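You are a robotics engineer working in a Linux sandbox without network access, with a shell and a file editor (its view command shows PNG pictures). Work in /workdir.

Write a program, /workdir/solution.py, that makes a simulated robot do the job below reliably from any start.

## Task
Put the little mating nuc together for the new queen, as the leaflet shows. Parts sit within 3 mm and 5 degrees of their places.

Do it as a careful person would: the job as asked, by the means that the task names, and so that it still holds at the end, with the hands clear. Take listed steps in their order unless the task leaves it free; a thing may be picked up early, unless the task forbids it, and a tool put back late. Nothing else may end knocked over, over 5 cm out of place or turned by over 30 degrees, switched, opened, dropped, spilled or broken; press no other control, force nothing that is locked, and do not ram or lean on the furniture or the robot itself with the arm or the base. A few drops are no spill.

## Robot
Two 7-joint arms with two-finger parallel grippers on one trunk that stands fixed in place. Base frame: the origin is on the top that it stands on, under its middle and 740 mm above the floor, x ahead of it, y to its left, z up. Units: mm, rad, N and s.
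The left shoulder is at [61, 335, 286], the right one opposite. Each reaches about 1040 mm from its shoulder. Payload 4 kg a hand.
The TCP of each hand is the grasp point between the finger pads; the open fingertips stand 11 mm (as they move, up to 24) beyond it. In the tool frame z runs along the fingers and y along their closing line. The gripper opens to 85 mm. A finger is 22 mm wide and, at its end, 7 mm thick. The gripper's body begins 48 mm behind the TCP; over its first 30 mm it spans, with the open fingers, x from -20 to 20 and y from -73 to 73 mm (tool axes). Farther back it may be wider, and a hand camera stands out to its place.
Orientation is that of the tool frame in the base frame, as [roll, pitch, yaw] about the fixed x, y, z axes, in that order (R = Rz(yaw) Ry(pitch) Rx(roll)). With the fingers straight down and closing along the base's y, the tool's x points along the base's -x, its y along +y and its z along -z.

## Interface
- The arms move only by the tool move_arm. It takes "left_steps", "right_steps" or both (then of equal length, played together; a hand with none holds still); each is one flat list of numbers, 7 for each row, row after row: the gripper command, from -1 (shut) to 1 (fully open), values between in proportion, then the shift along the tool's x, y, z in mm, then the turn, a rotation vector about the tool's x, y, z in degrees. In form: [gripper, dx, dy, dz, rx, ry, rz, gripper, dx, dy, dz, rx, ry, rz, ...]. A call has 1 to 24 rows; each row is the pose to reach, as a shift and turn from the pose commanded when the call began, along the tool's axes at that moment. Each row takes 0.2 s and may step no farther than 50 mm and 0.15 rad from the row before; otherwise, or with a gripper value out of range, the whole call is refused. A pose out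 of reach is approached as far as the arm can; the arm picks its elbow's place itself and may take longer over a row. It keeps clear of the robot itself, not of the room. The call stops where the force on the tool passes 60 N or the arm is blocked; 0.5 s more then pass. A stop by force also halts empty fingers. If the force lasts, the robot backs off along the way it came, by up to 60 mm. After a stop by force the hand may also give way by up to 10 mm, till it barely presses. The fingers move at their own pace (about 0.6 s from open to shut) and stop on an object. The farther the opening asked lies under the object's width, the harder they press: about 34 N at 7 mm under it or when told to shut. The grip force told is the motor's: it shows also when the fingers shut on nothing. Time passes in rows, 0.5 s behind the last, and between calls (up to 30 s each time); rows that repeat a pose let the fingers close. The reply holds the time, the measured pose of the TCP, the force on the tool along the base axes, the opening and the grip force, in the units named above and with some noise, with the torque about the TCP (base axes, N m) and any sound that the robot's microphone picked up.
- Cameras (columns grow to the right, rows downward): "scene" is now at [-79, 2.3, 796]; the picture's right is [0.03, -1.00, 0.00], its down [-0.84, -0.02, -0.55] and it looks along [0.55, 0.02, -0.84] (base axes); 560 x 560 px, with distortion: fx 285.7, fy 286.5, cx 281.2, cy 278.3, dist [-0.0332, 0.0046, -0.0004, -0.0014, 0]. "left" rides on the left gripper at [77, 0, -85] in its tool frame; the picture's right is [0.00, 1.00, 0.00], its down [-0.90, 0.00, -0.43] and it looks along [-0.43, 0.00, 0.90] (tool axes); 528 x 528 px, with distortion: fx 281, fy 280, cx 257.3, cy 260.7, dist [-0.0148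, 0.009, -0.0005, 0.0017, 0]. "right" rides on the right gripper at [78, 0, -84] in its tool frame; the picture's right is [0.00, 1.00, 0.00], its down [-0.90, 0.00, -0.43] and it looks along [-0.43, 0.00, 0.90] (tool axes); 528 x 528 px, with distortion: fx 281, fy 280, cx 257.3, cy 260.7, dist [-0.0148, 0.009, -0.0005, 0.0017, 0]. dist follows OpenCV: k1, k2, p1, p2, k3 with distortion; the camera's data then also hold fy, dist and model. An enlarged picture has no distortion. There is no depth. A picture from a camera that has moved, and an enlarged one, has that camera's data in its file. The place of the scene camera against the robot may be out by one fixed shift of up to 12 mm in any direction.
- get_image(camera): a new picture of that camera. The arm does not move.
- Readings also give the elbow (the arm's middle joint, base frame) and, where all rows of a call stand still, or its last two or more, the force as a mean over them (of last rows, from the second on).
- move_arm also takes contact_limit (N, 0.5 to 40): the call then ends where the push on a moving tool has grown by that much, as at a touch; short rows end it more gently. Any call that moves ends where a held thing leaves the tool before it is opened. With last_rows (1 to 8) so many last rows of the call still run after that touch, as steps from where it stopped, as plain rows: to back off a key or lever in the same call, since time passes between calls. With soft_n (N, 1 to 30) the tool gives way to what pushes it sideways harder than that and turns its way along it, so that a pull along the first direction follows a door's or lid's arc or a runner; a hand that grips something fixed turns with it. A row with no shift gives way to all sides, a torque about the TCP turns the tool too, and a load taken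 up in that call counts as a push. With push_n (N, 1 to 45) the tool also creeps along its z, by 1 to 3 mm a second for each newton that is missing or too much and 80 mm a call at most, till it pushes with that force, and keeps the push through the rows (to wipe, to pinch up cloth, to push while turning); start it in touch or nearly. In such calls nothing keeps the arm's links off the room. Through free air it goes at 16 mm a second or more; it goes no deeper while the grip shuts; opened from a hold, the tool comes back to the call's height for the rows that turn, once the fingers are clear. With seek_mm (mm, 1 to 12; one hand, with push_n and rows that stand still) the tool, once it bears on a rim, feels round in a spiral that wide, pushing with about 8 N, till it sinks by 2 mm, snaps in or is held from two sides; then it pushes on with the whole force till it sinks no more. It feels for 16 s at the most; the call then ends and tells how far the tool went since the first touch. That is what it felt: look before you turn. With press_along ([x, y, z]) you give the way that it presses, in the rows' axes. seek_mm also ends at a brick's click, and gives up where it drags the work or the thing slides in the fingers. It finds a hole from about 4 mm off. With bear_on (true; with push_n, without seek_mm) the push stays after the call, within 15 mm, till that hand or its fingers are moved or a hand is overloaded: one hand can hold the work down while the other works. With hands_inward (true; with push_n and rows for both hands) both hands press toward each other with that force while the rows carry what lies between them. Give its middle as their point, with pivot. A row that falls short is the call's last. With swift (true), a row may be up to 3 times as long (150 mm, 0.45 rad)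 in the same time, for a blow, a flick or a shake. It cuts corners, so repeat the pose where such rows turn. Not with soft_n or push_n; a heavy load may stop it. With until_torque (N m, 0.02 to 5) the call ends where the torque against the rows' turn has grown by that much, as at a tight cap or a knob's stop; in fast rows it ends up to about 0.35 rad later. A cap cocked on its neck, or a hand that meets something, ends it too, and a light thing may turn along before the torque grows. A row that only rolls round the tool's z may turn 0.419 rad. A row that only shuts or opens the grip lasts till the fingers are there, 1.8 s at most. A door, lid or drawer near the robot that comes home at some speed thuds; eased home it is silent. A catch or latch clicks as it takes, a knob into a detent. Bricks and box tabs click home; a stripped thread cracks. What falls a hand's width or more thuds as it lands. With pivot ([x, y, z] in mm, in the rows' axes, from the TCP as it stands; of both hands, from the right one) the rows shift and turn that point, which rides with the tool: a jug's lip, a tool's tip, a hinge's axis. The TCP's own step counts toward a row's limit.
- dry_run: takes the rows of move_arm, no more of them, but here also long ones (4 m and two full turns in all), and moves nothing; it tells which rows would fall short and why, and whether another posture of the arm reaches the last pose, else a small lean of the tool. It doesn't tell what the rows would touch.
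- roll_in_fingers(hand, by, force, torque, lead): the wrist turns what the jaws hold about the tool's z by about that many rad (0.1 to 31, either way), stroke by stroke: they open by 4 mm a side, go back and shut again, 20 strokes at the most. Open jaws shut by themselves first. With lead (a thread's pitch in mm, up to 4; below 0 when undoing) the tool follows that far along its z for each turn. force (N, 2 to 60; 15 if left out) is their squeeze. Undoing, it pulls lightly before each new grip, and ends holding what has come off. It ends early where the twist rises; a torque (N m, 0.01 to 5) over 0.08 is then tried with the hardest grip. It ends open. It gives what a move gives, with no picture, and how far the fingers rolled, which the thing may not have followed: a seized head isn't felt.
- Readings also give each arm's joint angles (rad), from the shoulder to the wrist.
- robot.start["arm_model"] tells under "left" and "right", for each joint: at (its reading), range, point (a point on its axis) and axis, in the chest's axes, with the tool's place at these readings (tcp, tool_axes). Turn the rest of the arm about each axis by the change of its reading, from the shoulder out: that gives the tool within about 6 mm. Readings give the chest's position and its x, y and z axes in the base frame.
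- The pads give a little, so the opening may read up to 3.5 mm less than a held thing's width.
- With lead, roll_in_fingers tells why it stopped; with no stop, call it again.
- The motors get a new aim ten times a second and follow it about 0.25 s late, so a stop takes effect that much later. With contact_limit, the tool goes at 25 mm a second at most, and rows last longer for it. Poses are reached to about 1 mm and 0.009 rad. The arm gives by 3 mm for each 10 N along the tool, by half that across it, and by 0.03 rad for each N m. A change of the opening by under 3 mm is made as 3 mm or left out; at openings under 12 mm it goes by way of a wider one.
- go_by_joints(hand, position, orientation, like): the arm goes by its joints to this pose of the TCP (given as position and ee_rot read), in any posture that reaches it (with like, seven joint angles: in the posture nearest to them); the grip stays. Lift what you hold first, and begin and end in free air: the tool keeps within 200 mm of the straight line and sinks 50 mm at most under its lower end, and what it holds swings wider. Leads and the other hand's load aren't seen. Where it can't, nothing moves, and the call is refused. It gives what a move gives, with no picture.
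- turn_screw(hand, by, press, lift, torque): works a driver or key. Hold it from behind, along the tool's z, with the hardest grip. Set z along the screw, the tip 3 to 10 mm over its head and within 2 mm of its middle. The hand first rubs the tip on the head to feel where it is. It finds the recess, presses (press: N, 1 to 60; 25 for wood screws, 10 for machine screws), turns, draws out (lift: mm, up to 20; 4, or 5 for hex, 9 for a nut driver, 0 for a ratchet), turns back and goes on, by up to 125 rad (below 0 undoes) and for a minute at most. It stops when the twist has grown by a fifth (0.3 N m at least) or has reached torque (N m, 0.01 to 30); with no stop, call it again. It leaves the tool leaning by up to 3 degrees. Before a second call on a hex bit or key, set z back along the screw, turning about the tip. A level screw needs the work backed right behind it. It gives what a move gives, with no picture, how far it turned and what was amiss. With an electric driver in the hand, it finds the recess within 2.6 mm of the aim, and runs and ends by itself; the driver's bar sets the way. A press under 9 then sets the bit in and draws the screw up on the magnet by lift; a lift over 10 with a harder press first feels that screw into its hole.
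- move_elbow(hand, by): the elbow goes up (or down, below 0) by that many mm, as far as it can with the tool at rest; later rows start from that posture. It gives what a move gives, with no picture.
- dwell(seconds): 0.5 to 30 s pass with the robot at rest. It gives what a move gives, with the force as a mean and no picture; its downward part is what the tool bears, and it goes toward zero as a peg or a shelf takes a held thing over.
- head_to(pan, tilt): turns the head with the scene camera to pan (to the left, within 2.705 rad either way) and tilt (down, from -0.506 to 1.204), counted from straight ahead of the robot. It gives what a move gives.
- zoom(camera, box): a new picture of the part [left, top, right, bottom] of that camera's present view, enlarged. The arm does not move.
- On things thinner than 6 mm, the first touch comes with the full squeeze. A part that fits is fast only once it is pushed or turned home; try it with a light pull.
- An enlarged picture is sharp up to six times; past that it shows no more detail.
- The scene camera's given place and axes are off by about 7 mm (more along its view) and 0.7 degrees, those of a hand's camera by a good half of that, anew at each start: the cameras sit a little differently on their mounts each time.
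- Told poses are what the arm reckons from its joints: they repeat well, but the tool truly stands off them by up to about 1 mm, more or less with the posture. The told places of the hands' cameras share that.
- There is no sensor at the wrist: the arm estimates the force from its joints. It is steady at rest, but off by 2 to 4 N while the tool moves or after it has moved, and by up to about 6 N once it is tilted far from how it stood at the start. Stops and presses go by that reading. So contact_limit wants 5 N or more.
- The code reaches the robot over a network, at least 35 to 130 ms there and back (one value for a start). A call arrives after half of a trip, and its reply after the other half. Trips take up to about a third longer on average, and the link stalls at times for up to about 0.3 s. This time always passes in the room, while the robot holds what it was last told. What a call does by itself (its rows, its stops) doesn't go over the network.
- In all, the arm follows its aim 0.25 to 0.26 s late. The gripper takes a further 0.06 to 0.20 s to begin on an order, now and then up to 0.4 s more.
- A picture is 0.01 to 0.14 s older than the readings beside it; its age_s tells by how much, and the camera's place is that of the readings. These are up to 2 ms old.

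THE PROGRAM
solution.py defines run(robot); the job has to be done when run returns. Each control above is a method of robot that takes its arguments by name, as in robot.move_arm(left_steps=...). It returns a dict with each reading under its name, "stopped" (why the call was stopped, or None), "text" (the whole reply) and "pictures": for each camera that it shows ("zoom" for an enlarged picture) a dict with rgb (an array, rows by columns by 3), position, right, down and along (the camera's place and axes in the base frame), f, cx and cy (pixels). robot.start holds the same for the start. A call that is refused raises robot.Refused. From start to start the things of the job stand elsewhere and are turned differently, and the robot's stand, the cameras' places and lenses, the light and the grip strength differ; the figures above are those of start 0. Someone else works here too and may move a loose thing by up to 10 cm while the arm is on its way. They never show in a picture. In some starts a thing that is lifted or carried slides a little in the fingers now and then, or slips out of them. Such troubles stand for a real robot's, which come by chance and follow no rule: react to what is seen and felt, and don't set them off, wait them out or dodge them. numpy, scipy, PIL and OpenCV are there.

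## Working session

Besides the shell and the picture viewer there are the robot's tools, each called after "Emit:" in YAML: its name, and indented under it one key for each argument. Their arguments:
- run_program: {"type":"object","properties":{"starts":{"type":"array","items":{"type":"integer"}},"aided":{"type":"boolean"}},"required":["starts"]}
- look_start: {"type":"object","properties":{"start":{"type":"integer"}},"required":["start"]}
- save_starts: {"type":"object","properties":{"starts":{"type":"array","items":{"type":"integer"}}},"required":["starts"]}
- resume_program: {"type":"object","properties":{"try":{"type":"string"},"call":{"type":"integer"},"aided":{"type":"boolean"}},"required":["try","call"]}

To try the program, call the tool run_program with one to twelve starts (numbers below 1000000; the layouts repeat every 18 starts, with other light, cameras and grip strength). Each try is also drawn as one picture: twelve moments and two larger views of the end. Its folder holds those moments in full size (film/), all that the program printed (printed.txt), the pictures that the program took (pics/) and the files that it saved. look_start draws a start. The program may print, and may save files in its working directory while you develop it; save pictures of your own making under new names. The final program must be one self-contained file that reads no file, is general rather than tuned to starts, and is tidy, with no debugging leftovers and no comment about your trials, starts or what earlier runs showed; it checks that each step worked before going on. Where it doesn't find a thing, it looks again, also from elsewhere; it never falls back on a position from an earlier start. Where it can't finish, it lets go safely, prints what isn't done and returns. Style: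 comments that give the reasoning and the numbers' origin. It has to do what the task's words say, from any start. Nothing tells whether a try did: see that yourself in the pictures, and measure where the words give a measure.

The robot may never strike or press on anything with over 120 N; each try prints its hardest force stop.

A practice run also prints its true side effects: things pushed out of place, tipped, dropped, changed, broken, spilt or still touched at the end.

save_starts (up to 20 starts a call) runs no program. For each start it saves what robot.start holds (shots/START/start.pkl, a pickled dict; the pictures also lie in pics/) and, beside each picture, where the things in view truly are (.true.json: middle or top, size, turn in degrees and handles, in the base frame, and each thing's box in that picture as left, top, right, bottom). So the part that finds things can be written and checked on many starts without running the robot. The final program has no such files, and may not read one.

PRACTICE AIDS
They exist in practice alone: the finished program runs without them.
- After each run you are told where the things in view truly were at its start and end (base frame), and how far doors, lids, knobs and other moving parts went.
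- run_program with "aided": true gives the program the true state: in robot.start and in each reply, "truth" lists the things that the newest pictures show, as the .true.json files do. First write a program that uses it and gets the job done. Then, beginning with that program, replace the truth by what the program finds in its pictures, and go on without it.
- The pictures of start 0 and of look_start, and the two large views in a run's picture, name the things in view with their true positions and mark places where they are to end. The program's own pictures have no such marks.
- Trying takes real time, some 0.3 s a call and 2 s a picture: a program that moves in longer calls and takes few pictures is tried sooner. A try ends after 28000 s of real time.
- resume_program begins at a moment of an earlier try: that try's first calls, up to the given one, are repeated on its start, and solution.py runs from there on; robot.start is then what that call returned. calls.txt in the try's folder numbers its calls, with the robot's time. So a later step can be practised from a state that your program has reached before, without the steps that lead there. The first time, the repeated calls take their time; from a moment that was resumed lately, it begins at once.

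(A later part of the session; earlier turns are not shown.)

View /workdir/m.png

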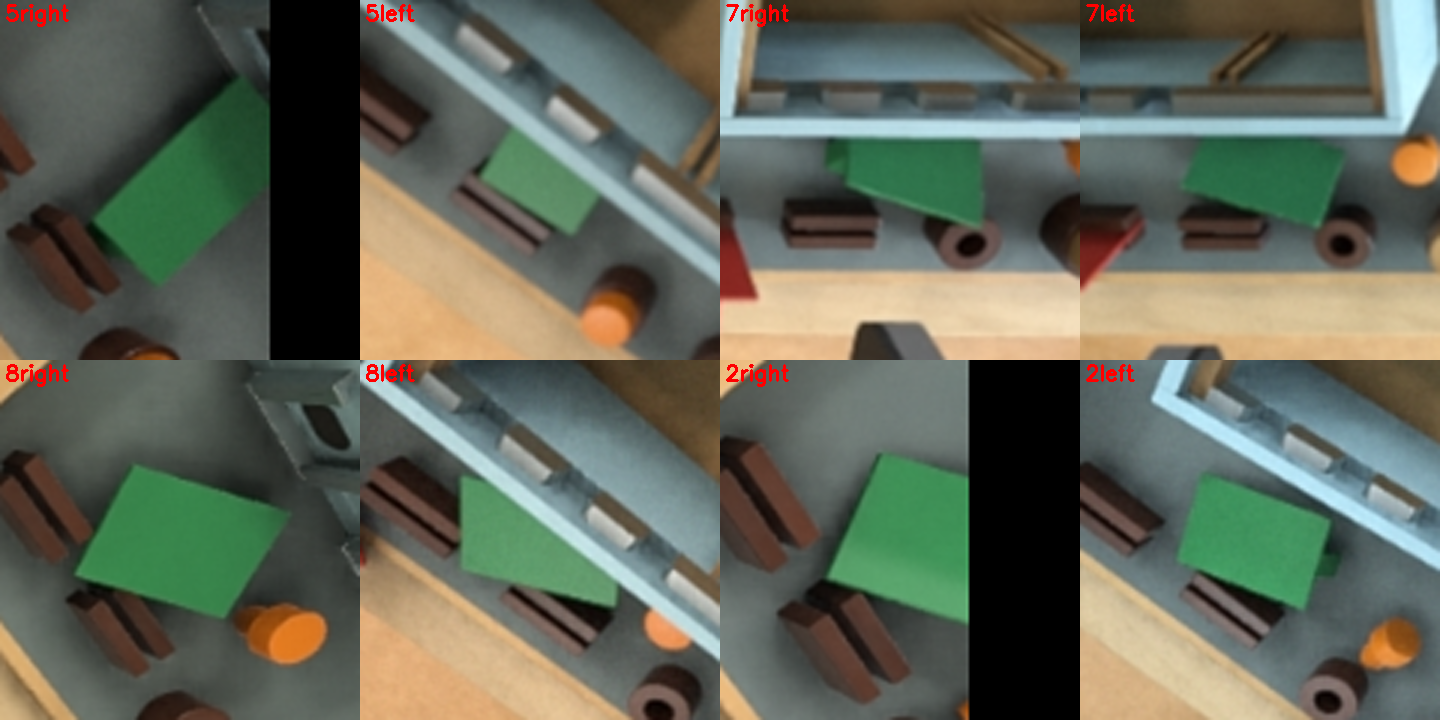

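Emit:
run_program:
  starts: [18,20,21,22,23,24,25,26,29,31,32,34]

```text
start 18: the program ran to its end; ended at 499 s after 332 calls; force stops 0; side effects: none; picture: runs/009_start18/film.png
truly, at the start (base frame, mm): nuc body middle [438.0, 57.0, 63.0], turned 45.0 degrees; queen excluder middle [277.0, -275.0, 52.0], turned 45.0 degrees; fondant feeder middle [211.0, -114.0, 46.0], turned 69.0 degrees; comb frame middle [400.0, -152.0, 48.0], turned 45.0 degrees; comb frame middle [359.0, -193.0, 48.0], turned 45.0 degrees; comb frame middle [317.0, -234.0, 48.0], turned 45.0 degrees; entrance slide middle [525.0, -157.0, 7.0], turned 33.0 degrees; vent slide middle [540.0, -24.0, 13.0], turned -34.0 degrees; crown board middle [727.0, 157.0, 28.0], turned 45.0 degrees; cell plug middle [590.0, -25.0, 28.0], turned 45.0 degrees; feed hole cork middle [639.0, 23.0, 33.0], turned 45.0 degrees; nuc roof middle [637.0, 296.0, 36.0], turned 41.0 degrees; nuc leaflet middle [279.0, 272.0, 133.0], turned 37.0 degrees; nuc board middle [470.0, 25.0, 16.0], turned 45.0 degrees
truly, at the end (base frame, mm): nuc body middle [438.0, 57.0, 63.0], turned 45.0 degrees; queen excluder middle [454.0, 78.0, 64.0], turned 45.0 degrees; fondant feeder middle [479.0, 104.0, 58.0], turned 45.0 degrees; comb frame middle [385.0, 9.0, 67.0], turned 45.0 degrees; comb frame middle [410.0, 35.0, 67.0], turned 45.0 degrees; comb frame middle [436.0, 59.0, 67.0], turned 45.0 degrees; entrance slide middle [459.0, -32.0, 54.0], turned 45.0 degrees; vent slide middle [527.0, 37.0, 54.0], turned 45.0 degrees; crown board middle [436.0, 61.0, 117.0], turned 45.0 degrees; cell plug middle [423.0, 49.0, 109.0], turned 44.0 degrees; feed hole cork middle [480.0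, 105.0, 114.0], turned 45.0 degrees; nuc roof middle [436.0, 60.0, 133.0], turned 45.0 degrees; nuc leaflet middle [279.0, 272.0, 133.0], turned 37.0 degrees; red t-shirt middle [599.0, 554.0, 32.0], its own corners (two of the hem, then the upper outer ends) [[659.0, 502.0, 1.0], [601.0, 546.0, 1.0], [634.0, 659.0, 1.0], [584.0, 461.0, 1.0]], the middle of its top edge [556.0, 629.0, 5.0], 20% lying open
The queen excluder is in.
The feeder is in.
The comb frame is in.
The comb frame is in.
The comb frame is in.
The vent slide is in.
The entrance slide is in.
The crown board is in.
The cork is in.
The cell plug is in.
The roof is in.
The nuc is put together.

start 20: the program ran to its end; ended at 312 s after 174 calls; force stops 0; side effects: nuc vent is still touched; picture: runs/009_start20/film.png
truly, at the start (base frame, mm): nuc body middle [421.0, 95.0, 63.0], turned 56.0 degrees; queen excluder middle [277.0, -275.0, 52.0], turned 45.0 degrees; fondant feeder middle [211.0, -122.0, 46.0], turned -136.0 degrees; comb frame middle [400.0, -152.0, 48.0], turned 45.0 degrees; comb frame middle [359.0, -193.0, 48.0], turned 45.0 degrees; comb frame middle [317.0, -234.0, 48.0], turned 45.0 degrees; entrance slide middle [329.0, -67.0, 12.0], turned 145.0 degrees; vent slide middle [503.0, -47.0, 17.0], turned 159.0 degrees; crown board middle [727.0, 157.0, 28.0], turned 45.0 degrees; cell plug middle [564.0, 7.0, 19.0], turned 46.0 degrees; feed hole cork middle [639.0, 23.0, 33.0], turned 45.0 degrees; nuc roof middle [610.0, 274.0, 36.0], turned 45.0 degrees; nuc leaflet middle [233.0, 257.0, 133.0], turned 43.0 degrees; nuc board middle [470.0, 25.0, 16.0], turned 45.0 degrees
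truly, at the end (base frame, mm): nuc body middle [421.0, 95.0, 63.0], turned 56.0 degrees; queen excluder middle [433.0, 118.0, 64.0], turned -124.0 degrees; fondant feeder middle [455.0, 150.0, 58.0], turned -124.0 degrees; comb frame middle [378.0, 37.0, 67.0], turned 56.0 degrees; comb frame middle [398.0, 68.0, 67.0], turned 56.0 degrees; comb frame middle [419.0, 97.0, 67.0], turned 56.0 degrees; entrance slide middle [329.0, -67.0, 12.0], turned 145.0 degrees; vent slide middle [441.0, 427.0, 300.0], turned 168.0 degrees; crown board middle [727.0, 157.0, 28.0], turned 45.0 degrees; cell plug middle [564.0, 7.0, 19.0], turned 46.0 degrees; feed hole cork middle [639.0, 23.0, 33.0], turned 45.0 degrees; nuc roof middle [610.0, 274.0, 36.0], turned 45.0 degrees; nuc leaflet middle [233.0, 257.0, 133.0], turned 43.0 degrees; red t-shirt middle [599.0, 554.0, 32.0], its own corners (two of the hem, then the upper outer ends) [[659.0, 502.0, 1.0], [601.0, 546.0, 1.0], [634.0, 659.0, 1.0], [584.0, 461.0, 1.0]], the middle of its top edge [556.0, 629.0, 5.0], 20% lying open
The queen excluder is in.
The feeder is in.
The comb frame is in.
The comb frame is in.
The comb frame is in.
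Trying again: there is no way to the vent slide's place
Trying again: the vent slide can't be put in as it was held
Trying again: the vent slide can't be put in as it was held
Trying again: the vent slide can't be put in as it was held
Trying again: the vent slide can't be put in as it was held
Trying again: the vent slide can't be put in as it was held
Trying again: the vent slide can't be put in as it was held
Not done: vent slide, entrance slide, crown board, cork, cell plug, roof

start 21: the simulator could not run this start; take another

start 22: the program ran to its end; ended at 586 s after 329 calls; force stops 0; side effects: none; picture: runs/009_start22/film.png
truly, at the start (base frame, mm): nuc body middle [442.0, 76.0, 63.0], turned 45.0 degrees; queen excluder middle [283.0, -257.0, 52.0], turned 45.0 degrees; fondant feeder middle [189.0, -154.0, 46.0], turned 100.0 degrees; comb frame middle [405.0, -134.0, 48.0], turned 45.0 degrees; comb frame middle [364.0, -175.0, 48.0], turned 45.0 degrees; comb frame middle [323.0, -216.0, 48.0], turned 45.0 degrees; entrance slide middle [426.0, -241.0, 7.0], turned 12.0 degrees; vent slide middle [512.0, -21.0, 12.0], turned -10.0 degrees; crown board middle [730.0, 177.0, 28.0], turned 45.0 degrees; cell plug middle [560.0, 18.0, 26.0], turned -86.0 degrees; feed hole cork middle [643.0, 43.0, 33.0], turned 45.0 degrees; nuc roof middle [612.0, 294.0, 36.0], turned 45.0 degrees; nuc leaflet middle [223.0, 230.0, 133.0], turned 51.0 degrees; nuc board middle [474.0, 43.0, 16.0], turned 45.0 degrees
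truly, at the end (base frame, mm): nuc body middle [441.0, 76.0, 63.0], turned 46.0 degrees; queen excluder middle [456.0, 98.0, 64.0], turned 46.0 degrees; fondant feeder middle [484.0, 124.0, 58.0], turned 46.0 degrees; comb frame middle [389.0, 27.0, 67.0], turned 46.0 degrees; comb frame middle [414.0, 53.0, 67.0], turned 45.0 degrees; comb frame middle [438.0, 80.0, 67.0], turned 45.0 degrees; entrance slide middle [463.0, -12.0, 54.0], turned 46.0 degrees; vent slide middle [512.0, -21.0, 12.0], turned -10.0 degrees; crown board middle [730.0, 177.0, 28.0], turned 45.0 degrees; cell plug middle [560.0, 18.0, 26.0], turned -86.0 degrees; feed hole cork middle [643.0, 43.0, 33.0], turned 45.0 degrees; nuc roof middle [612.0, 294.0, 36.0], turned 45.0 degrees; red t-shirt middle [599.0, 554.0, 32.0], its own corners (two of the hem, then the upper outer ends) [[659.0, 502.0, 1.0], [601.0, 546.0, 1.0], [634.0, 659.0, 1.0], [584.0, 461.0, 1.0]], the middle of its top edge [556.0, 629.0, 5.0], 20% lying open; nuc leaflet middle [223.0, 230.0, 133.0], turned 51.0 degrees
The queen excluder is in.
The feeder is in.
Trying again: the comb frame has left the fingers
The comb frame is in.
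The comb frame is in.
The comb frame is in.
Trying again: there is no way to take the vent slide and put it in
solution.py:1986: UserWarning: Gimbal lock detected. Setting third angle to zero since it is not possible to uniquely determine all angles.
  setattr(cls, name, lambda self, *a, **k: fn(old, self, *a, **k))
The entrance slide is in.
Trying again: there is no way to take the vent slide and put it in
Trying again: there is no way to take the vent slide and put it in
Trying again: there is no way to take the vent slide and put it in
Trying again: there is no way to take the vent slide and put it in
Trying again: there is no way to take the vent slide and put it in
Trying again: there is no way to take the vent slide and put it in
Not done: vent slide, crown board, cork, cell plug, roof

start 23: the program ran to its end; ended at 517 s after 343 calls; force stops 0; side effects: none; picture: runs/009_start23/film.png
truly, at the start (base frame, mm): nuc body middle [438.0, 57.0, 63.0], turned 45.0 degrees; queen excluder middle [277.0, -275.0, 52.0], turned 45.0 degrees; fondant feeder middle [139.0, -83.0, 46.0], turned 38.0 degrees; comb frame middle [400.0, -152.0, 48.0], turned 45.0 degrees; comb frame middle [359.0, -193.0, 48.0], turned 45.0 degrees; comb frame middle [317.0, -234.0, 48.0], turned 45.0 degrees; entrance slide middle [346.0, -344.0, 7.0], turned 112.0 degrees; vent slide middle [503.0, -33.0, 18.0], turned 51.0 degrees; crown board middle [727.0, 157.0, 28.0], turned 45.0 degrees; cell plug middle [590.0, -25.0, 28.0], turned 45.0 degrees; feed hole cork middle [639.0, 23.0, 33.0], turned 45.0 degrees; nuc roof middle [610.0, 274.0, 36.0], turned 45.0 degrees; nuc leaflet middle [267.0, 280.0, 133.0], turned 52.0 degrees; nuc board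 middle [470.0, 25.0, 16.0], turned 45.0 degrees
truly, at the end (base frame, mm): nuc body middle [438.0, 57.0, 63.0], turned 45.0 degrees; queen excluder middle [454.0, 79.0, 64.0], turned 45.0 degrees; fondant feeder middle [480.0, 104.0, 58.0], turned 45.0 degrees; comb frame middle [384.0, 9.0, 67.0], turned 45.0 degrees; comb frame middle [410.0, 35.0, 67.0], turned 45.0 degrees; comb frame middle [435.0, 59.0, 67.0], turned 45.0 degrees; entrance slide middle [459.0, -31.0, 54.0], turned 45.0 degrees; vent slide middle [526.0, 36.0, 54.0], turned 45.0 degrees; crown board middle [436.0, 60.0, 117.0], turned 45.0 degrees; cell plug middle [424.0, 47.0, 109.0], turned 45.0 degrees; feed hole cork middle [480.0, 104.0, 114.0], turned 45.0 degrees; nuc roof middle [435.0, 58.0, 133.0], turned 45.0 degrees; nuc leaflet middle [267.0, 280.0, 133.0], turned 52.0 degrees; red t-shirt middle [599.0, 554.0, 32.0], its own corners (two of the hem, then the upper outer ends) [[659.0, 502.0, 1.0], [601.0, 546.0, 1.0], [634.0, 659.0, 1.0], [584.0, 461.0, 1.0]], the middle of its top edge [556.0, 629.0, 5.0], 20% lying open
The queen excluder is in.
The feeder is in.
The comb frame is in.
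The comb frame is in.
The comb frame is in.
The vent slide is in.
The entrance slide is in.
The crown board is in.
The cork is in.
The cell plug is in.
The roof is in.
The nuc is put together.

start 24: the program ran to its end; ended at 479 s after 325 calls; force stops 0; side effects: none; picture: runs/009_start24/film.png
truly, at the start (base frame, mm): nuc body middle [450.0, 55.0, 63.0], turned 47.0 degrees; queen excluder middle [303.0, -283.0, 52.0], turned 47.0 degrees; fondant feeder middle [186.0, -152.0, 46.0], turned 33.0 degrees; comb frame middle [421.0, -156.0, 48.0], turned 47.0 degrees; comb frame middle [382.0, -198.0, 48.0], turned 47.0 degrees; comb frame middle [342.0, -241.0, 48.0], turned 47.0 degrees; entrance slide middle [339.0, -89.0, 12.0], turned 23.0 degrees; vent slide middle [489.0, -63.0, 15.0], turned 6.0 degrees; crown board middle [735.0, 167.0, 28.0], turned 47.0 degrees; cell plug middle [544.0, -46.0, 26.0], turned -27.0 degrees; feed hole cork middle [652.0, 29.0, 33.0], turned 47.0 degrees; nuc roof middle [668.0, 324.0, 36.0], turned -128.0 degrees; nuc board middle [484.0, 24.0, 16.0], turned 47.0 degrees; nuc leaflet middle [217.0, 205.0, 133.0], turned 40.0 degrees
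truly, at the end (base frame, mm): nuc body middle [451.0, 55.0, 63.0], turned 47.0 degrees; comb frame middle [399.0, 4.0, 67.0], turned 47.0 degrees; comb frame middle [424.0, 31.0, 67.0], turned 47.0 degrees; entrance slide middle [475.0, -33.0, 54.0], turned 47.0 degrees; vent slide middle [540.0, 38.0, 54.0], turned 47.0 degrees; crown board middle [448.0, 57.0, 117.0], turned 47.0 degrees; cell plug middle [436.0, 43.0, 109.0], turned -37.0 degrees; feed hole cork middle [491.0, 103.0, 114.0], turned 46.0 degrees; nuc roof middle [448.0, 56.0, 133.0], turned -133.0 degrees; red t-shirt middle [599.0, 554.0, 32.0], its own corners (two of the hem, then the upper outer ends) [[658.0, 502.0, 1.0], [601.0, 546.0, 1.0], [634.0, 659.0, 1.0], [584.0, 461.0, 1.0]], the middle of its top edge [556.0, 629.0, 5.0], 20% lying open; nuc leaflet middle [217.0, 205.0, 133.0], turned 40.0 degrees
The queen excluder is in.
The feeder is in.
The comb frame is in.
The comb frame is in.
The comb frame is in.
The vent slide is in.
The entrance slide is in.
The crown board is in.
The cork is in.
The cell plug is in.
The roof is in.
The nuc is put together.

start 25: the program ran to its end; ended at 470 s after 324 calls; force stops 0; side effects: none; picture: runs/009_start25/film.png
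truly, at the start (base frame, mm): nuc body middle [419.0, 0.0, 63.0], turned 90.0 degrees; queen excluder middle [540.0, -348.0, 52.0], turned 90.0 degrees; fondant feeder middle [379.0, -372.0, 46.0], turned -117.0 degrees; comb frame middle [540.0, -175.0, 48.0], turned 90.0 degrees; comb frame middle [540.0, -233.0, 48.0], turned 90.0 degrees; comb frame middle [540.0, -291.0, 48.0], turned 90.0 degrees; entrance slide middle [591.0, -95.0, 46.0], turned 90.0 degrees; vent slide middle [546.0, 10.0, 22.0], turned -19.0 degrees; crown board middle [553.0, 275.0, 28.0], turned 90.0 degrees; cell plug middle [530.0, 97.0, 26.0], turned -128.0 degrees; feed hole cork middle [585.0, 118.0, 33.0], turned 90.0 degrees; nuc roof middle [387.0, 275.0, 36.0], turned 90.0 degrees; nuc board middle [465.0, 0.0, 16.0], turned 90.0 degrees; nuc leaflet middle [163.0, -47.0, 133.0], turned 88.0 degrees
truly, at the end (base frame, mm): nuc body middle [419.0, 0.0, 63.0], turned 90.0 degrees; comb frame middle [415.0, -71.0, 67.0], turned 90.0 degrees; comb frame middle [415.0, -36.0, 67.0], turned 90.0 degrees; entrance slide middle [497.0, -48.0, 54.0], turned 90.0 degrees; vent slide middle [497.0, 48.0, 54.0], turned 90.0 degrees; crown board middle [416.0, 0.0, 117.0], turned 90.0 degrees; cell plug middle [416.0, -18.0, 109.0], turned -124.0 degrees; feed hole cork middle [416.0, 63.0, 114.0], turned 90.0 degrees; nuc roof middle [416.0, -1.0, 133.0], turned 90.0 degrees; red t-shirt middle [182.0, 466.0, 32.0], its own corners (two of the hem, then the upper outer ends) [[261.0, 470.0, 1.0], [189.0, 462.0, 1.0], [133.0, 564.0, 1.0], [237.0, 389.0, 1.0]], the middle of its top edge [98.0, 488.0, 5.0], 20% lying open
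The queen excluder is in.
The feeder is in.
The comb frame is in.
The comb frame is in.
The comb frame is in.
Trying again: there is no way to take the vent slide and put it in
The entrance slide is in.
The vent slide is in.
The crown board is in.
The cork is in.
The cell plug is in.
The roof is in.
The nuc is put together.

start 26: the program ran to its end; ended at 542 s after 356 calls; force stops 0; side effects: none; picture: runs/009_start26/film.png
truly, at the start (base frame, mm): nuc body middle [438.0, 57.0, 63.0], turned 45.0 degrees; queen excluder middle [277.0, -275.0, 52.0], turned 45.0 degrees; fondant feeder middle [166.0, -129.0, 46.0], turned -53.0 degrees; comb frame middle [400.0, -152.0, 48.0], turned 45.0 degrees; comb frame middle [359.0, -193.0, 48.0], turned 45.0 degrees; comb frame middle [317.0, -234.0, 48.0], turned 45.0 degrees; entrance slide middle [484.0, -188.0, 7.0], turned 103.0 degrees; vent slide middle [498.0, -64.0, 20.0], turned 165.0 degrees; crown board middle [727.0, 157.0, 28.0], turned 45.0 degrees; cell plug middle [537.0, -6.0, 26.0], turned 170.0 degrees; feed hole cork middle [639.0, 23.0, 33.0], turned 45.0 degrees; nuc roof middle [610.0, 274.0, 36.0], turned 45.0 degrees; nuc leaflet middle [196.0, 209.0, 133.0], turned 38.0 degrees; nuc board middle [470.0, 25.0, 16.0], turned 45.0 degrees
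truly, at the end (base frame, mm): nuc body middle [438.0, 57.0, 63.0], turned 45.0 degrees; queen excluder middle [453.0, 79.0, 64.0], turned 45.0 degrees; fondant feeder middle [481.0, 105.0, 58.0], turned -135.0 degrees; comb frame middle [385.0, 9.0, 67.0], turned 45.0 degrees; comb frame middle [409.0, 34.0, 67.0], turned 45.0 degrees; comb frame middle [435.0, 60.0, 67.0], turned 45.0 degrees; entrance slide middle [459.0, -32.0, 54.0], turned 45.0 degrees; vent slide middle [526.0, 36.0, 54.0], turned 45.0 degrees; crown board middle [435.0, 60.0, 117.0], turned 45.0 degrees; cell plug middle [423.0, 47.0, 109.0], turned 179.0 degrees; feed hole cork middle [480.0, 104.0, 114.0], turned 45.0 degrees; nuc roof middle [435.0, 59.0, 133.0], turned 45.0 degrees; red t-shirt middle [599.0, 554.0, 32.0], its own corners (two of the hem, then the upper outer ends) [[659.0, 502.0, 1.0], [601.0, 546.0, 1.0], [634.0, 659.0, 1.0], [584.0, 461.0, 1.0]], the middle of its top edge [556.0, 629.0, 5.0], 20% lying open; nuc leaflet middle [196.0, 209.0, 133.0], turned 38.0 degrees
The queen excluder is in.
Trying again: the left hand got no proper grip on the feeder
The feeder is in.
The comb frame is in.
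The comb frame is in.
The comb frame is in.
The vent slide is in.
solution.py:1986: UserWarning: Gimbal lock detected. Setting third angle to zero since it is not possible to uniquely determine all angles.
  setattr(cls, name, lambda self, *a, **k: fn(old, self, *a, **k))
The entrance slide is in.
The crown board is in.
The cork is in.
Trying again: the cell plug may not sit right
The cell plug is in.
The roof is in.
The nuc is put together.

start 29: the program ran to its end; ended at 551 s after 361 calls; force stops 0; side effects: none; picture: runs/009_start29/film.png
truly, at the start (base frame, mm): nuc body middle [411.0, 34.0, 63.0], turned -54.0 degrees; queen excluder middle [277.0, -275.0, 52.0], turned 45.0 degrees; fondant feeder middle [160.0, -81.0, 46.0], turned 13.0 degrees; comb frame middle [400.0, -152.0, 48.0], turned 45.0 degrees; comb frame middle [359.0, -193.0, 48.0], turned 45.0 degrees; comb frame middle [318.0, -234.0, 48.0], turned 45.0 degrees; entrance slide middle [585.0, -75.0, 16.0], turned 59.0 degrees; vent slide middle [534.0, 97.0, 12.0], turned 89.0 degrees; crown board middle [727.0, 157.0, 28.0], turned 45.0 degrees; cell plug middle [590.0, -25.0, 28.0], turned 45.0 degrees; feed hole cork middle [639.0, 23.0, 33.0], turned 45.0 degrees; nuc roof middle [609.0, 274.0, 36.0], turned 45.0 degrees; nuc leaflet middle [293.0, 302.0, 133.0], turned 52.0 degrees; nuc board middle [470.0, 25.0, 16.0], turned 45.0 degrees
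truly, at the end (base frame, mm): nuc body middle [412.0, 34.0, 63.0], turned -54.0 degrees; comb frame middle [373.0, 94.0, 67.0], turned 126.0 degrees; entrance slide middle [321.0, 27.0, 54.0], turned -54.0 degrees; vent slide middle [378.0, -51.0, 54.0], turned -54.0 degrees; crown board middle [416.0, 37.0, 117.0], turned -54.0 degrees; cell plug middle [406.0, 51.0, 109.0], turned 28.0 degrees; feed hole cork middle [454.0, -14.0, 114.0], turned 102.0 degrees; nuc roof middle [414.0, 37.0, 133.0], turned 126.0 degrees; nuc leaflet middle [293.0, 302.0, 133.0], turned 52.0 degrees; red t-shirt middle [599.0, 554.0, 32.0], its own corners (two of the hem, then the upper outer ends) [[658.0, 502.0, 1.0], [601.0, 546.0, 1.0], [634.0, 659.0, 1.0], [584.0, 461.0, 1.0]], the middle of its top edge [556.0, 629.0, 5.0], 20% lying open
The queen excluder is in.
The feeder is in.
The comb frame is in.
The comb frame is in.
EXCEPTION Traceback (most recent call last):
  File "solution.py", line 2059, in _install
    return old(self, part)
  File "solution.py", line 1909, in install
    plan = self.plan_or_tidy(self.arms[part.holder], self.plan_entry, part)
  File "solution.py", line 1249, in plan_or_tidy
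    self.park(arm, tidy=True)
    ~~~~~~~~~^^^^^^^^^^^^^^^^
  File "solution.py", line 1238, in park
    self.take_in(self.robot.go_by_joints(hand=arm.name, position=home[:3, 3].tolist(),
                 ~~~~~~~~~~~~~~~~~~~~~~~^^^^^^^^^^^^^^^^^^^^^^^^^^^^^^^^^^^^^^^^^^^^^^
                                         orientation=turned.tolist(), like=q.tolist()))
                                         ^^^^^^^^^^^^^^^^^^^^^^^^^^^^^^^^^^^^^^^^^^^^^
           ~~~~~~~~~~~~^^
Refused: it found no way there; nothing moved

Trying again: it found no way there; nothing moved
The comb frame is in.
The vent slide is in.
solution.py:1986: UserWarning: Gimbal lock detected. Setting third angle to zero since it is not possible to uniquely determine all angles.
  setattr(cls, name, lambda self, *a, **k: fn(old, self, *a, **k))
The entrance slide is in.
The crown board is in.
The cork is in.
The cell plug is in.
The roof is in.
The nuc is put together.

start 31: the program ran to its end; ended at 555 s after 363 calls; force stops 0; side effects: none; picture: runs/009_start31/film.png
truly, at the start (base frame, mm): nuc body middle [419.0, 88.0, 63.0], turned 48.0 degrees; queen excluder middle [289.0, -264.0, 52.0], turned 46.0 degrees; fondant feeder middle [146.0, -56.0, 44.0], turned -50.0 degrees; comb frame middle [409.0, -139.0, 48.0], turned 46.0 degrees; comb frame middle [369.0, -181.0, 48.0], turned 46.0 degrees; comb frame middle [329.0, -223.0, 48.0], turned 46.0 degrees; entrance slide middle [594.0, -38.0, 21.0], turned 104.0 degrees; vent slide middle [509.0, -38.0, 21.0], turned -175.0 degrees; crown board middle [731.0, 176.0, 28.0], turned 46.0 degrees; cell plug middle [567.0, 1.0, 26.0], turned -47.0 degrees; feed hole cork middle [645.0, 41.0, 33.0], turned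 46.0 degrees; nuc roof middle [612.0, 291.0, 36.0], turned 46.0 degrees; nuc leaflet middle [256.0, 244.0, 133.0], turned 42.0 degrees; nuc board middle [477.0, 39.0, 16.0], turned 46.0 degrees
truly, at the end (base frame, mm): nuc body middle [419.0, 88.0, 63.0], turned 48.0 degrees; fondant feeder middle [458.0, 137.0, 58.0], turned -132.0 degrees; comb frame middle [368.0, 38.0, 67.0], turned 47.0 degrees; entrance slide middle [445.0, 1.0, 54.0], turned 48.0 degrees; vent slide middle [509.0, 72.0, 54.0], turned 48.0 degrees; crown board middle [417.0, 90.0, 117.0], turned 48.0 degrees; cell plug middle [404.0, 76.0, 109.0], turned -60.0 degrees; feed hole cork middle [459.0, 137.0, 114.0], turned 48.0 degrees; nuc roof middle [417.0, 90.0, 133.0], turned 48.0 degrees; nuc leaflet middle [256.0, 244.0, 133.0], turned 42.0 degrees; red t-shirt middle [599.0, 554.0, 32.0], its own corners (two of the hem, then the upper outer ends) [[658.0, 502.0, 1.0], [601.0, 546.0, 1.0], [634.0, 659.0, 1.0], [584.0, 461.0, 1.0]], the middle of its top edge [556.0, 629.0, 5.0], 20% lying open
The queen excluder is in.
The feeder is in.
The comb frame is in.
The comb frame is in.
The comb frame is in.
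solution.py:1986: UserWarning: Gimbal lock detected. Setting third angle to zero since it is not possible to uniquely determine all angles.
  setattr(cls, name, lambda self, *a, **k: fn(old, self, *a, **k))
The vent slide is in.
Trying again: the entrance slide has left the fingers
The entrance slide is in.
The crown board is in.
The cork is in.
The cell plug is in.
The roof is in.
The nuc is put together.

start 32: the program ran to its end; ended at 528 s after 375 calls; force stops 0; side effects: none; picture: runs/009_start32/film.png
truly, at the start (base frame, mm): nuc body middle [423.0, 82.0, 63.0], turned 79.0 degrees; queen excluder middle [544.0, -240.0, 52.0], turned 91.0 degrees; fondant feeder middle [404.0, -141.0, 46.0], turned 92.0 degrees; comb frame middle [540.0, -67.0, 48.0], turned 91.0 degrees; comb frame middle [541.0, -125.0, 48.0], turned 91.0 degrees; comb frame middle [543.0, -183.0, 48.0], turned 91.0 degrees; entrance slide middle [633.0, -66.0, 9.0], turned -137.0 degrees; vent slide middle [588.0, 89.0, 46.0], turned 91.0 degrees; crown board middle [544.0, 383.0, 28.0], turned 91.0 degrees; cell plug middle [546.0, 87.0, 26.0], turned -19.0 degrees; feed hole cork middle [579.0, 227.0, 33.0], turned 91.0 degrees; nuc roof middle [378.0, 380.0, 36.0], turned 91.0 degrees; nuc board middle [462.0, 106.0, 16.0], turned 91.0 degrees; nuc leaflet middle [178.0, 24.0, 133.0], turned 90.0 degrees
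truly, at the end (base frame, mm): nuc body middle [423.0, 82.0, 63.0], turned 79.0 degrees; comb frame middle [405.0, 12.0, 67.0], turned 79.0 degrees; comb frame middle [413.0, 47.0, 67.0], turned 79.0 degrees; entrance slide middle [490.0, 19.0, 54.0], turned 79.0 degrees; vent slide middle [509.0, 113.0, 54.0], turned 79.0 degrees; crown board middle [419.0, 82.0, 117.0], turned 79.0 degrees; cell plug middle [415.0, 65.0, 109.0], turned -21.0 degrees; feed hole cork middle [431.0, 145.0, 114.0], turned 79.0 degrees; nuc roof middle [420.0, 81.0, 133.0], turned 79.0 degrees; red t-shirt middle [182.0, 566.0, 32.0], its own corners (two of the hem, then the upper outer ends) [[261.0, 570.0, 1.0], [189.0, 562.0, 1.0], [133.0, 664.0, 1.0], [237.0, 489.0, 1.0]], the middle of its top edge [98.0, 588.0, 5.0], 20% lying open
The queen excluder is in.
The feeder is in.
The comb frame is in.
Trying again: the comb frame has left the fingers
The comb frame is in.
The comb frame is in.
The vent slide is in.
The entrance slide is in.
The crown board is in.
The cork is in.
The cell plug is in.
Trying again: the roof has left the fingers
The roof is in.
The nuc is put together.

start 34: the program ran to its end; ended at 608 s after 413 calls; force stops 0; side effects: none; picture: runs/009_start34/film.png
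truly, at the start (base frame, mm): nuc body middle [438.0, 65.0, 63.0], turned -176.0 degrees; queen excluder middle [540.0, -248.0, 52.0], turned 90.0 degrees; fondant feeder middle [408.0, -266.0, 46.0], turned 52.0 degrees; comb frame middle [540.0, -75.0, 48.0], turned 90.0 degrees; comb frame middle [540.0, -133.0, 48.0], turned 90.0 degrees; comb frame middle [540.0, -191.0, 48.0], turned 90.0 degrees; entrance slide middle [618.0, 138.0, 13.0], turned 138.0 degrees; vent slide middle [445.0, 204.0, 12.0], turned 120.0 degrees; crown board middle [553.0, 375.0, 28.0], turned 90.0 degrees; cell plug middle [529.0, 182.0, 26.0], turned 126.0 degrees; feed hole cork middle [585.0, 218.0, 33.0], turned 90.0 degrees; nuc roof middle [387.0, 375.0, 36.0], turned 90.0 degrees; nuc board middle [465.0, 100.0, 16.0], turned 90.0 degrees; nuc leaflet middle [170.0, -2.0, 133.0], turned 94.0 degrees
truly, at the end (base frame, mm): nuc body middle [438.0, 65.0, 63.0], turned -176.0 degrees; comb frame middle [510.0, 66.0, 67.0], turned 4.0 degrees; comb frame middle [475.0, 63.0, 67.0], turned 4.0 degrees; comb frame middle [439.0, 61.0, 67.0], turned 4.0 degrees; entrance slide middle [481.0, 145.0, 54.0], turned -176.0 degrees; vent slide middle [385.0, 139.0, 54.0], turned -176.0 degrees; crown board middle [438.0, 60.0, 117.0], turned -176.0 degrees; cell plug middle [456.0, 61.0, 109.0], turned 139.0 degrees; feed hole cork middle [374.0, 57.0, 114.0], turned 94.0 degrees; nuc roof middle [438.0, 61.0, 133.0], turned 4.0 degrees; red t-shirt middle [182.0, 566.0, 32.0], its own corners (two of the hem, then the upper outer ends) [[261.0, 570.0, 1.0], [189.0, 562.0, 1.0], [133.0, 664.0, 1.0], [237.0, 489.0, 1.0]], the middle of its top edge [98.0, 588.0, 5.0], 20% lying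 open
The queen excluder is in.
The feeder is in.
The comb frame is in.
The comb frame is in.
The comb frame is in.
The vent slide is in.
Trying again: the entrance slide can't be put in as it was held
The entrance slide is in.
The crown board is in.
The cork is in.
The cell plug is in.
The roof is in.
The nuc is put together.
```

```bash
cd /workdir; ls runs/009_start18 | grep -v "^[vs][0-9]" ; for s in 20 22 25 26 29 31 32 34; do echo "--- $s"; python lg.py 009_start$s | awk '{printf "%s | ", $0} END {print ""}' | sed 's/entries //g; s/comb frame/fr/g; s/queen excluder/ex/; s/ slide//g'; done; grep -h "DRY\|QDIFF" runs/009*/log.txt | cut -c1-220 | sort | uniq -c | sort -rn | head -30
```

```text
calls.txt
film
film.png
log.txt
moves.pk
pics
printed.txt
solution.py
survey.pk
--- 20
0 ex t 68 112 5  | 1 feeder t 116 143 4  | 2 fr t 146 175 4  | 3 fr t 179 207 4  | 4 fr t 211 237 4  | 5 vent t 239 282 0 "there is no way to the vent's place" | 6 vent t ? ? 0 "the vent can't be put in as it was held" | 7 vent t ? ? 0 "the vent can't be put in as it was held" | 8 vent t ? ? 0 "the vent can't be put in as it was held" | 9 vent t ? ? 0 "the vent can't be put in as it was held" | 10 vent t ? ? 0 "the vent can't be put in as it was held" | 11 vent t 312 312 0 "the vent can't be put in as it was held" | 
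--- 22
0 ex t 92 132 5  | 1 feeder t 136 170 4  | 2 fr t 173 186 0 'the fr has left the fingers' | 3 fr t 188 214 4  | 4 fr t 217 249 6  | 5 fr t 253 296 4  | 6 vent t 299 309 0 'there is no way to take the vent and put it in' | 7 entrance t 321 386 4  | 8 vent t 388 399 0 'there is no way to take the vent and put it in' | 9 vent t 409 466 0 'there is no way to take the vent and put it in' | 10 vent t 483 490 0 'there is no way to take the vent and put it in' | 11 vent t 497 505 0 'there is no way to take the vent and put it in' | 12 vent t 513 560 0 'there is no way to take the vent and put it in' | 13 vent t 567 586 0 'there is no way to take the vent and put it in' | 
--- 25
0 ex t 76 103 5  | 1 feeder t 106 135 4  | 2 fr t 140 164 4  | 3 fr t 167 192 4  | 4 fr t 197 227 4  | 5 vent t 231 244 0 'there is no way to take the vent and put it in' | 6 entrance t 251 291 7  | 7 vent t 294 367 4  | 8 crown board t 372 392 2  | 9 cork t 395 414 3  | 10 cell plug t 418 438 3  | 11 roof t 441 470 4  | 
--- 26
0 ex t 69 114 5  | 1 feeder t 117 123 0 'the left hand got no proper grip on the feeder' | 2 feeder t 127 180 4  | 3 fr t 184 210 4  | 4 fr t 212 238 4  | 5 fr t 242 267 4  | 6 vent t 270 338 4  | 7 entrance t 342 406 4  | 8 crown board t 411 439 2  | 9 cork t 443 462 3  | 10 cell plug t 466 497 5 'the cell plug may not sit right' | 11 cell plug t 500 508 0  | 12 roof t 512 542 4  | 
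--- 29
0 ex t 92 126 5  | 1 feeder t 129 155 4  | 2 fr t 158 185 4  | 3 fr t 189 215 4  | 4 fr t 220 230 0 'it found no way there; nothing moved' | 5 fr t 234 250 4  | 6 vent t 253 335 4  | 7 entrance t 346 414 4  | 8 crown board t 421 443 2  | 9 cork t 447 467 3  | 10 cell plug t 470 497 4  | 11 roof t 499 551 8  | 
--- 31
0 ex t 89 121 5  | 1 feeder t 124 161 4  | 2 fr t 165 189 4  | 3 fr t 192 216 4  | 4 fr t 220 245 4  | 5 vent t 247 320 4  | 6 entrance t 322 351 0 'the entrance has left the fingers' | 7 entrance t 355 442 4  | 8 crown board t 445 471 2  | 9 cork t 475 496 3  | 10 cell plug t 500 522 3  | 11 roof t 526 555 4  | 
--- 32
0 ex t 100 125 5  | 1 feeder t 129 165 7  | 2 fr t 168 194 4  | 3 fr t 196 204 0 'the fr has left the fingers' | 4 fr t 207 231 4  | 5 fr t 233 270 4  | 6 vent t 274 316 7  | 7 entrance t 320 381 4  | 8 crown board t 386 406 2  | 9 cork t 410 428 3  | 10 cell plug t 438 458 3  | 11 roof t 468 477 0 'the roof has left the fingers' | 12 roof t 479 528 4  | 
--- 34
0 ex t 93 122 5  | 1 feeder t 125 159 4  | 2 fr t 161 187 4  | 3 fr t 191 216 4  | 4 fr t 222 253 4  | 5 vent t 256 329 4  | 6 entrance t 334 380 0 "the entrance can't be put in as it was held" | 7 entrance t 384 447 4  | 8 crown board t 451 477 2  | 9 cork t 481 500 3  | 10 cell plug t 504 524 3  | 11 roof t 528 608 18  | 
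      2    DRY right hand would fall short: row 13, 14, 15, 16, 17, 18 (row 13: joint 7 at its end (1 is at the shoulder); short by 1.0 mm and 1.292 rad; another posture of the arm reaches the last pose)
      2    DRY left hand would fall short: row 9, 10, 11, 12, 13, 14 (row 9: joint 6, 7 at its end (1 is at the shoulder); short by 7.0 mm and 1.588 rad; another posture of the arm reaches the last pose)
      1    QDIFF [-0.7  0.6 -1.2  2.  -0.1  0.6  1.3] [-0.8  0.8 -1.4  2.   0.3  0.6  0.9]
      1    QDIFF [ 1.9 -0.4  1.8  1.5  0.4  1.5 -2.4] [ 0.7  0.3  1.3  1.5 -0.3  1.5 -1.6]
      1    QDIFF [ 1.3  1.   0.   0.9  0.8  1.1 -1.6] [ 1.4  1.1  0.5  1.   0.3  0.9 -1.4]
      1    QDIFF [ 1.1  0.8 -0.2  1.4  1.1  0.9 -1.9] [ 1.5  0.9  0.6  1.4  0.3  0.6 -1.4]
      1    DRY right hand would fall short: row 9, 10, 11, 12, 13, 14, 15 (row 9: joint 6, 7 at its end (1 is at the shoulder); short by 6.0 mm and 1.92 rad; another posture of the arm reaches the last pose)
      1    DRY right hand would fall short: row 9, 10, 11, 12, 13, 14 (row 9: joint 6, 7 at its end (1 is at the shoulder); short by 8.0 mm and 1.728 rad; another posture of the arm reaches the last pose)
      1    DRY right hand would fall short: row 9, 10, 11, 12, 13, 14 (row 9: joint 6, 7 at its end (1 is at the shoulder); short by 6.0 mm and 1.798 rad; another posture of the arm reaches the last pose)
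      1    DRY right hand would fall short: row 9, 10, 11, 12, 13, 14 (row 9: joint 6, 7 at its end (1 is at the shoulder); short by 5.0 mm and 1.92 rad; another posture of the arm reaches the last pose)
      1    DRY right hand would fall short: row 8, 9, 10, 11, 12, 13, 14 (row 8: joint 6, 7 at its end (1 is at the shoulder); short by 9.0 mm and 2.059 rad; another posture of the arm reaches the last pose)
      1    DRY right hand would fall short: row 8, 9, 10, 11, 12, 13, 14 (row 8: joint 6, 7 at its end (1 is at the shoulder); short by 8.0 mm and 2.007 rad; another posture of the arm reaches the last pose)
      1    DRY right hand would fall short: row 8, 9, 10, 11, 12, 13 (row 8: joint 7 at its end (1 is at the shoulder); short by 1.0 mm and 1.763 rad; another posture of the arm reaches the last pose)
      1    DRY right hand would fall short: row 8, 9, 10, 11, 12, 13 (row 8: joint 6, 7 at its end (1 is at the shoulder); short by 7.0 mm and 1.78 rad; another posture of the arm reaches the last pose)
      1    DRY right hand would fall short: row 8, 9, 10, 11, 12, 13 (row 8: joint 6, 7 at its end (1 is at the shoulder); short by 7.0 mm and 1.763 rad; another posture of the arm reaches the last pose)
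      1    DRY right hand would fall short: row 8, 9, 10, 11, 12, 13 (row 8: joint 6, 7 at its end (1 is at the shoulder); short by 6.0 mm and 1.693 rad; another posture of the arm reaches the last pose)
      1    DRY right hand would fall short: row 8, 9, 10 (row 8: joint 6, 7 at its end (1 is at the shoulder); short by 4.0 mm and 0.768 rad; another posture of the arm reaches the last pose)
      1    DRY right hand would fall short: row 19 (row 19: the arm would meet the robot's body; short by 7.0 mm and 0.157 rad; another posture of the arm reaches the last pose)
      1    DRY right hand would fall short: row 15, 16, 17, 18 (row 15: joint 7 at its end (1 is at the shoulder); short by 2.0 mm and 0.855 rad; another posture of the arm reaches the last pose)
      1    DRY right hand would fall short: row 15 (row 15: joint 6, 7 at its end (1 is at the shoulder); short by 2.0 mm and 0.052 rad; another posture of the arm reaches the last pose)
      1    DRY right hand would fall short: row 14, 15, 16 (row 14: joint 7 at its end (1 is at the shoulder); short by 2.0 mm and 0.576 rad; another posture of the arm reaches the last pose)
      1    DRY right hand would fall short: row 14, 15 (row 14: joint 6, 7 at its end (1 is at the shoulder); short by 1.0 mm and 0.262 rad; another posture of the arm reaches the last pose)
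      1    DRY right hand would fall short: row 14 (row 14: joint 6, 7 at its end (1 is at the shoulder); short by 5.0 mm and 1.326 rad; another posture of the arm reaches the last pose)
      1    DRY right hand would fall short: row 13, 14, 15, 16, 17, 18, 19 (row 13: joint 3, 7 at its end (1 is at the shoulder); short by 2.0 mm and 2.042 rad; another posture of the arm reaches the last pose)
      1    DRY right hand would fall short: row 13, 14, 15, 16, 17 (row 13: joint 7 at its end (1 is at the shoulder); short by 1.0 mm and 0.942 rad; another posture of the arm reaches the last pose)
      1    DRY right hand would fall short: row 13, 14, 15, 16, 17 (row 13: joint 7 at its end (1 is at the shoulder); short by 0.0 mm and 0.925 rad; another posture of the arm reaches the last pose)
      1    DRY right hand would fall short: row 13, 14, 15, 16 (row 13: the arm would meet the robot's body; short by 2.0 mm and 2.548 rad; another posture of the arm reaches the last pose)
      1    DRY right hand would fall short: row 13, 14, 15, 16 (row 13: joint 7 at its end (1 is at the shoulder); short by 2.0 mm and 1.815 rad; another posture of the arm reaches the last pose)
      1    DRY right hand would fall short: row 13, 14, 15, 16 (row 13: joint 7 at its end (1 is at the shoulder); short by 2.0 mm and 1.274 rad; another posture of the arm reaches the last pose)
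      1    DRY right hand would fall short: row 13, 14, 15, 16 (row 13: joint 7 at its end (1 is at the shoulder); short by 1.0 mm and 1.536 rad; another posture of the arm reaches the last pose)
```

View /workdir/runs/009_start18/film.png

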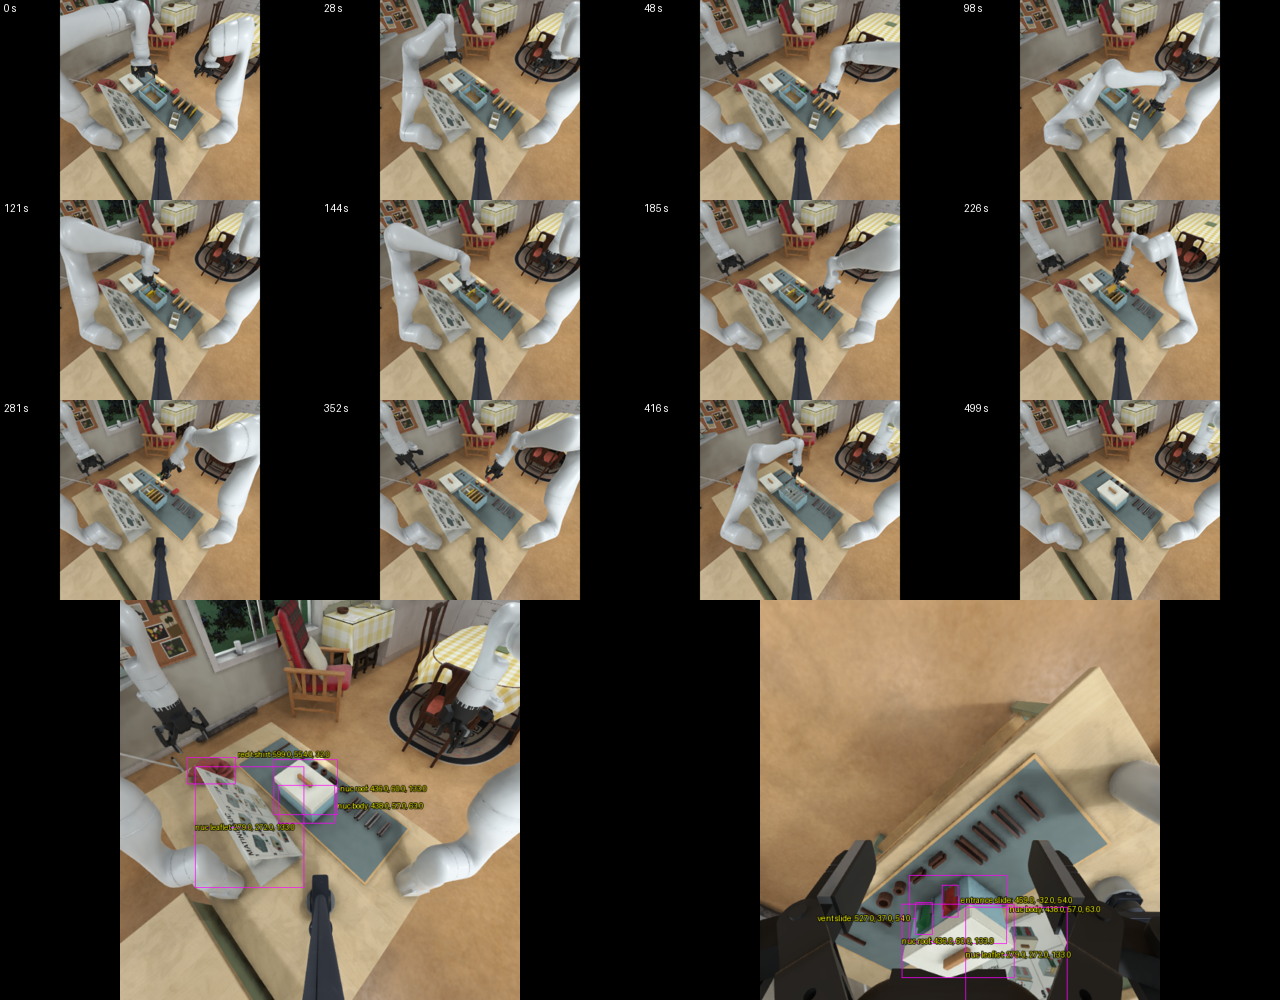

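```bash
cd /workdir; python lg.py 009_start20 5-6 70 full | cut -c1-230
```

```text
vent slide v50r v51r
 DRY right hand would fall short: row 12, 13, 14 (row 12: joint 7 at its end (1 is at the shoulder); short by 3.0 mm and 1.833 rad; another posture of the arm reaches the last pose) v52r
 best vent slide inspect 0.69 0.50 0.50 0.48 (489.2 -82.4 16.4|75.5 18.4 159.0)
 best vent slide inspect 0.69 0.50 0.48 0.10 (489.2 -82.4 16.4|75.6 18.3 159.0)
== plan vent slide right w 48 64 cost 4.4 (-2.0 13.1 49.2|8.0 -70.0 90.0) lean 35 4.0s
#155 t259 r travel n=12 (482.5 -65.4 86.7|165.8 -32.6 81.4) err [ 0.5 -0.3 0.9] 0.31 F [0.6 1.5 0.8] o64.4  v53r 0.58 d0.9 (489.8 -82.7 16.9|75.9 18.2 159.6) inbody (-108.1 -159.9 7.2|76.0 18.0 104.0)
#157 t260 r close_on n=2 (492.5 -49.6 58.2|166.3 -31.9 81.6) err [-0.5 -0.3 -0.9] 0.25 F [ 0.2 0.9 -0.5] o64.4 
#158 t262 r feel_to n=5 (500.4 -38.9 41.6|166.2 -32.0 81.6) err [ 0.5 -0.1 0.6] 0.13 F [ 1.3 2.2 -0.9] o64.4 
#159 t264 r jaws n=1 (500.1 -38.8 41.4|166.2 -32.0 81.6) err [-0.3 0.1 -0.2] 0.00 F [ 0.2 1.6 -0.3] o49.3 
#160 t265 r feel_to n=4 (500.8 -39.1 56.7|166.2 -32.0 81.6) err [ 0.7 -0.3 0.3] 0.00 F [ 0.5 -0.7 0. ] o49.3 
#161 t266 r travel n=1 (499.1 -38.8 81.8|166.2 -31.9 81.6) err [-1. 0. 0.4] 0.11 F [ 1.6 2.1 -0.3] o49.3  v54r 0.59 d0.4 slid (-0.6 -0.0 -0.0|-0.0 0.0 0.0) inbody (-108.9 -159.6 47.8|76.1 18.2 104.0)
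#163 t269 r travel n=9 (470.7 -25.0 289.8|162.1 -65.9 109.5) err [1.6 0.4 0.3] 0.16 F [-0.5 1.6 2. ] o49.3  v55r 0.47 d0.3 slid (-0.9 -0.1 -0.2|-0.0 0.1 0.1) inbody (-88.3 -129.4 234.3|41.8 10.0 119.9)
#165 t272 l travel n=9 (472.5 76.6 312.3|155.6 64.8 63.1) err [-0.1 0.3 0.6] 0.14 F [-1.8 -0.3 2.1] o25.6  v56l 0.37 d2.3 (473.8 -50.4 244.5|41.8 9.9 174.5) inbody (-90.2 -129.2 234.9|41.8 9.7 118.9)
#167 t274 l close_on n=3 (473.1 44.4 299.9|155.4 64.9 61.9) err [-0.2 -0. 0.3] 0.29 F [-0.9 -0.4 2.7] o25.6 
#168 t276 l feel_to n=5 (472.6 24.9 290.5|155.5 64.9 62.0) err [-0.2 0.7 -0.5] 0.02 F [-0.4 -1. 2.7] o25.6 
#169 t277 l jaws n=1 (472.7 25.0 290.7|155.4 64.9 61.9) err [0.1 0.1 0.2] 0.07 F [-0.1 -0.9 3.1] o14.0 
#170 t278 r jaws n=1 (470.3 -24.8 289.3|162.3 -65.8 109.4) err [ 0. 0. -0.1] 0.00 F [-0.3 1.7 3.1] o60.5 
#171 t280 r hand_over n=4 (469.9 -89.1 316.9|162.2 -65.7 109.5) err [-0.5 0.1 0.2] 0.07 F [0.6 3.5 1.1] o60.5  v57l 0.35 d0.3 slid (-0.7 0.1 0.3|-0.0 0.1 -0.0) inbody (-90.1 -129.0 234.9|41.8 9.9 118.8)
!!!! Trouble("there is no way to the vent slide's place")

vent slide
!!!! Trouble("the vent slide can't be put in as it was held")
```

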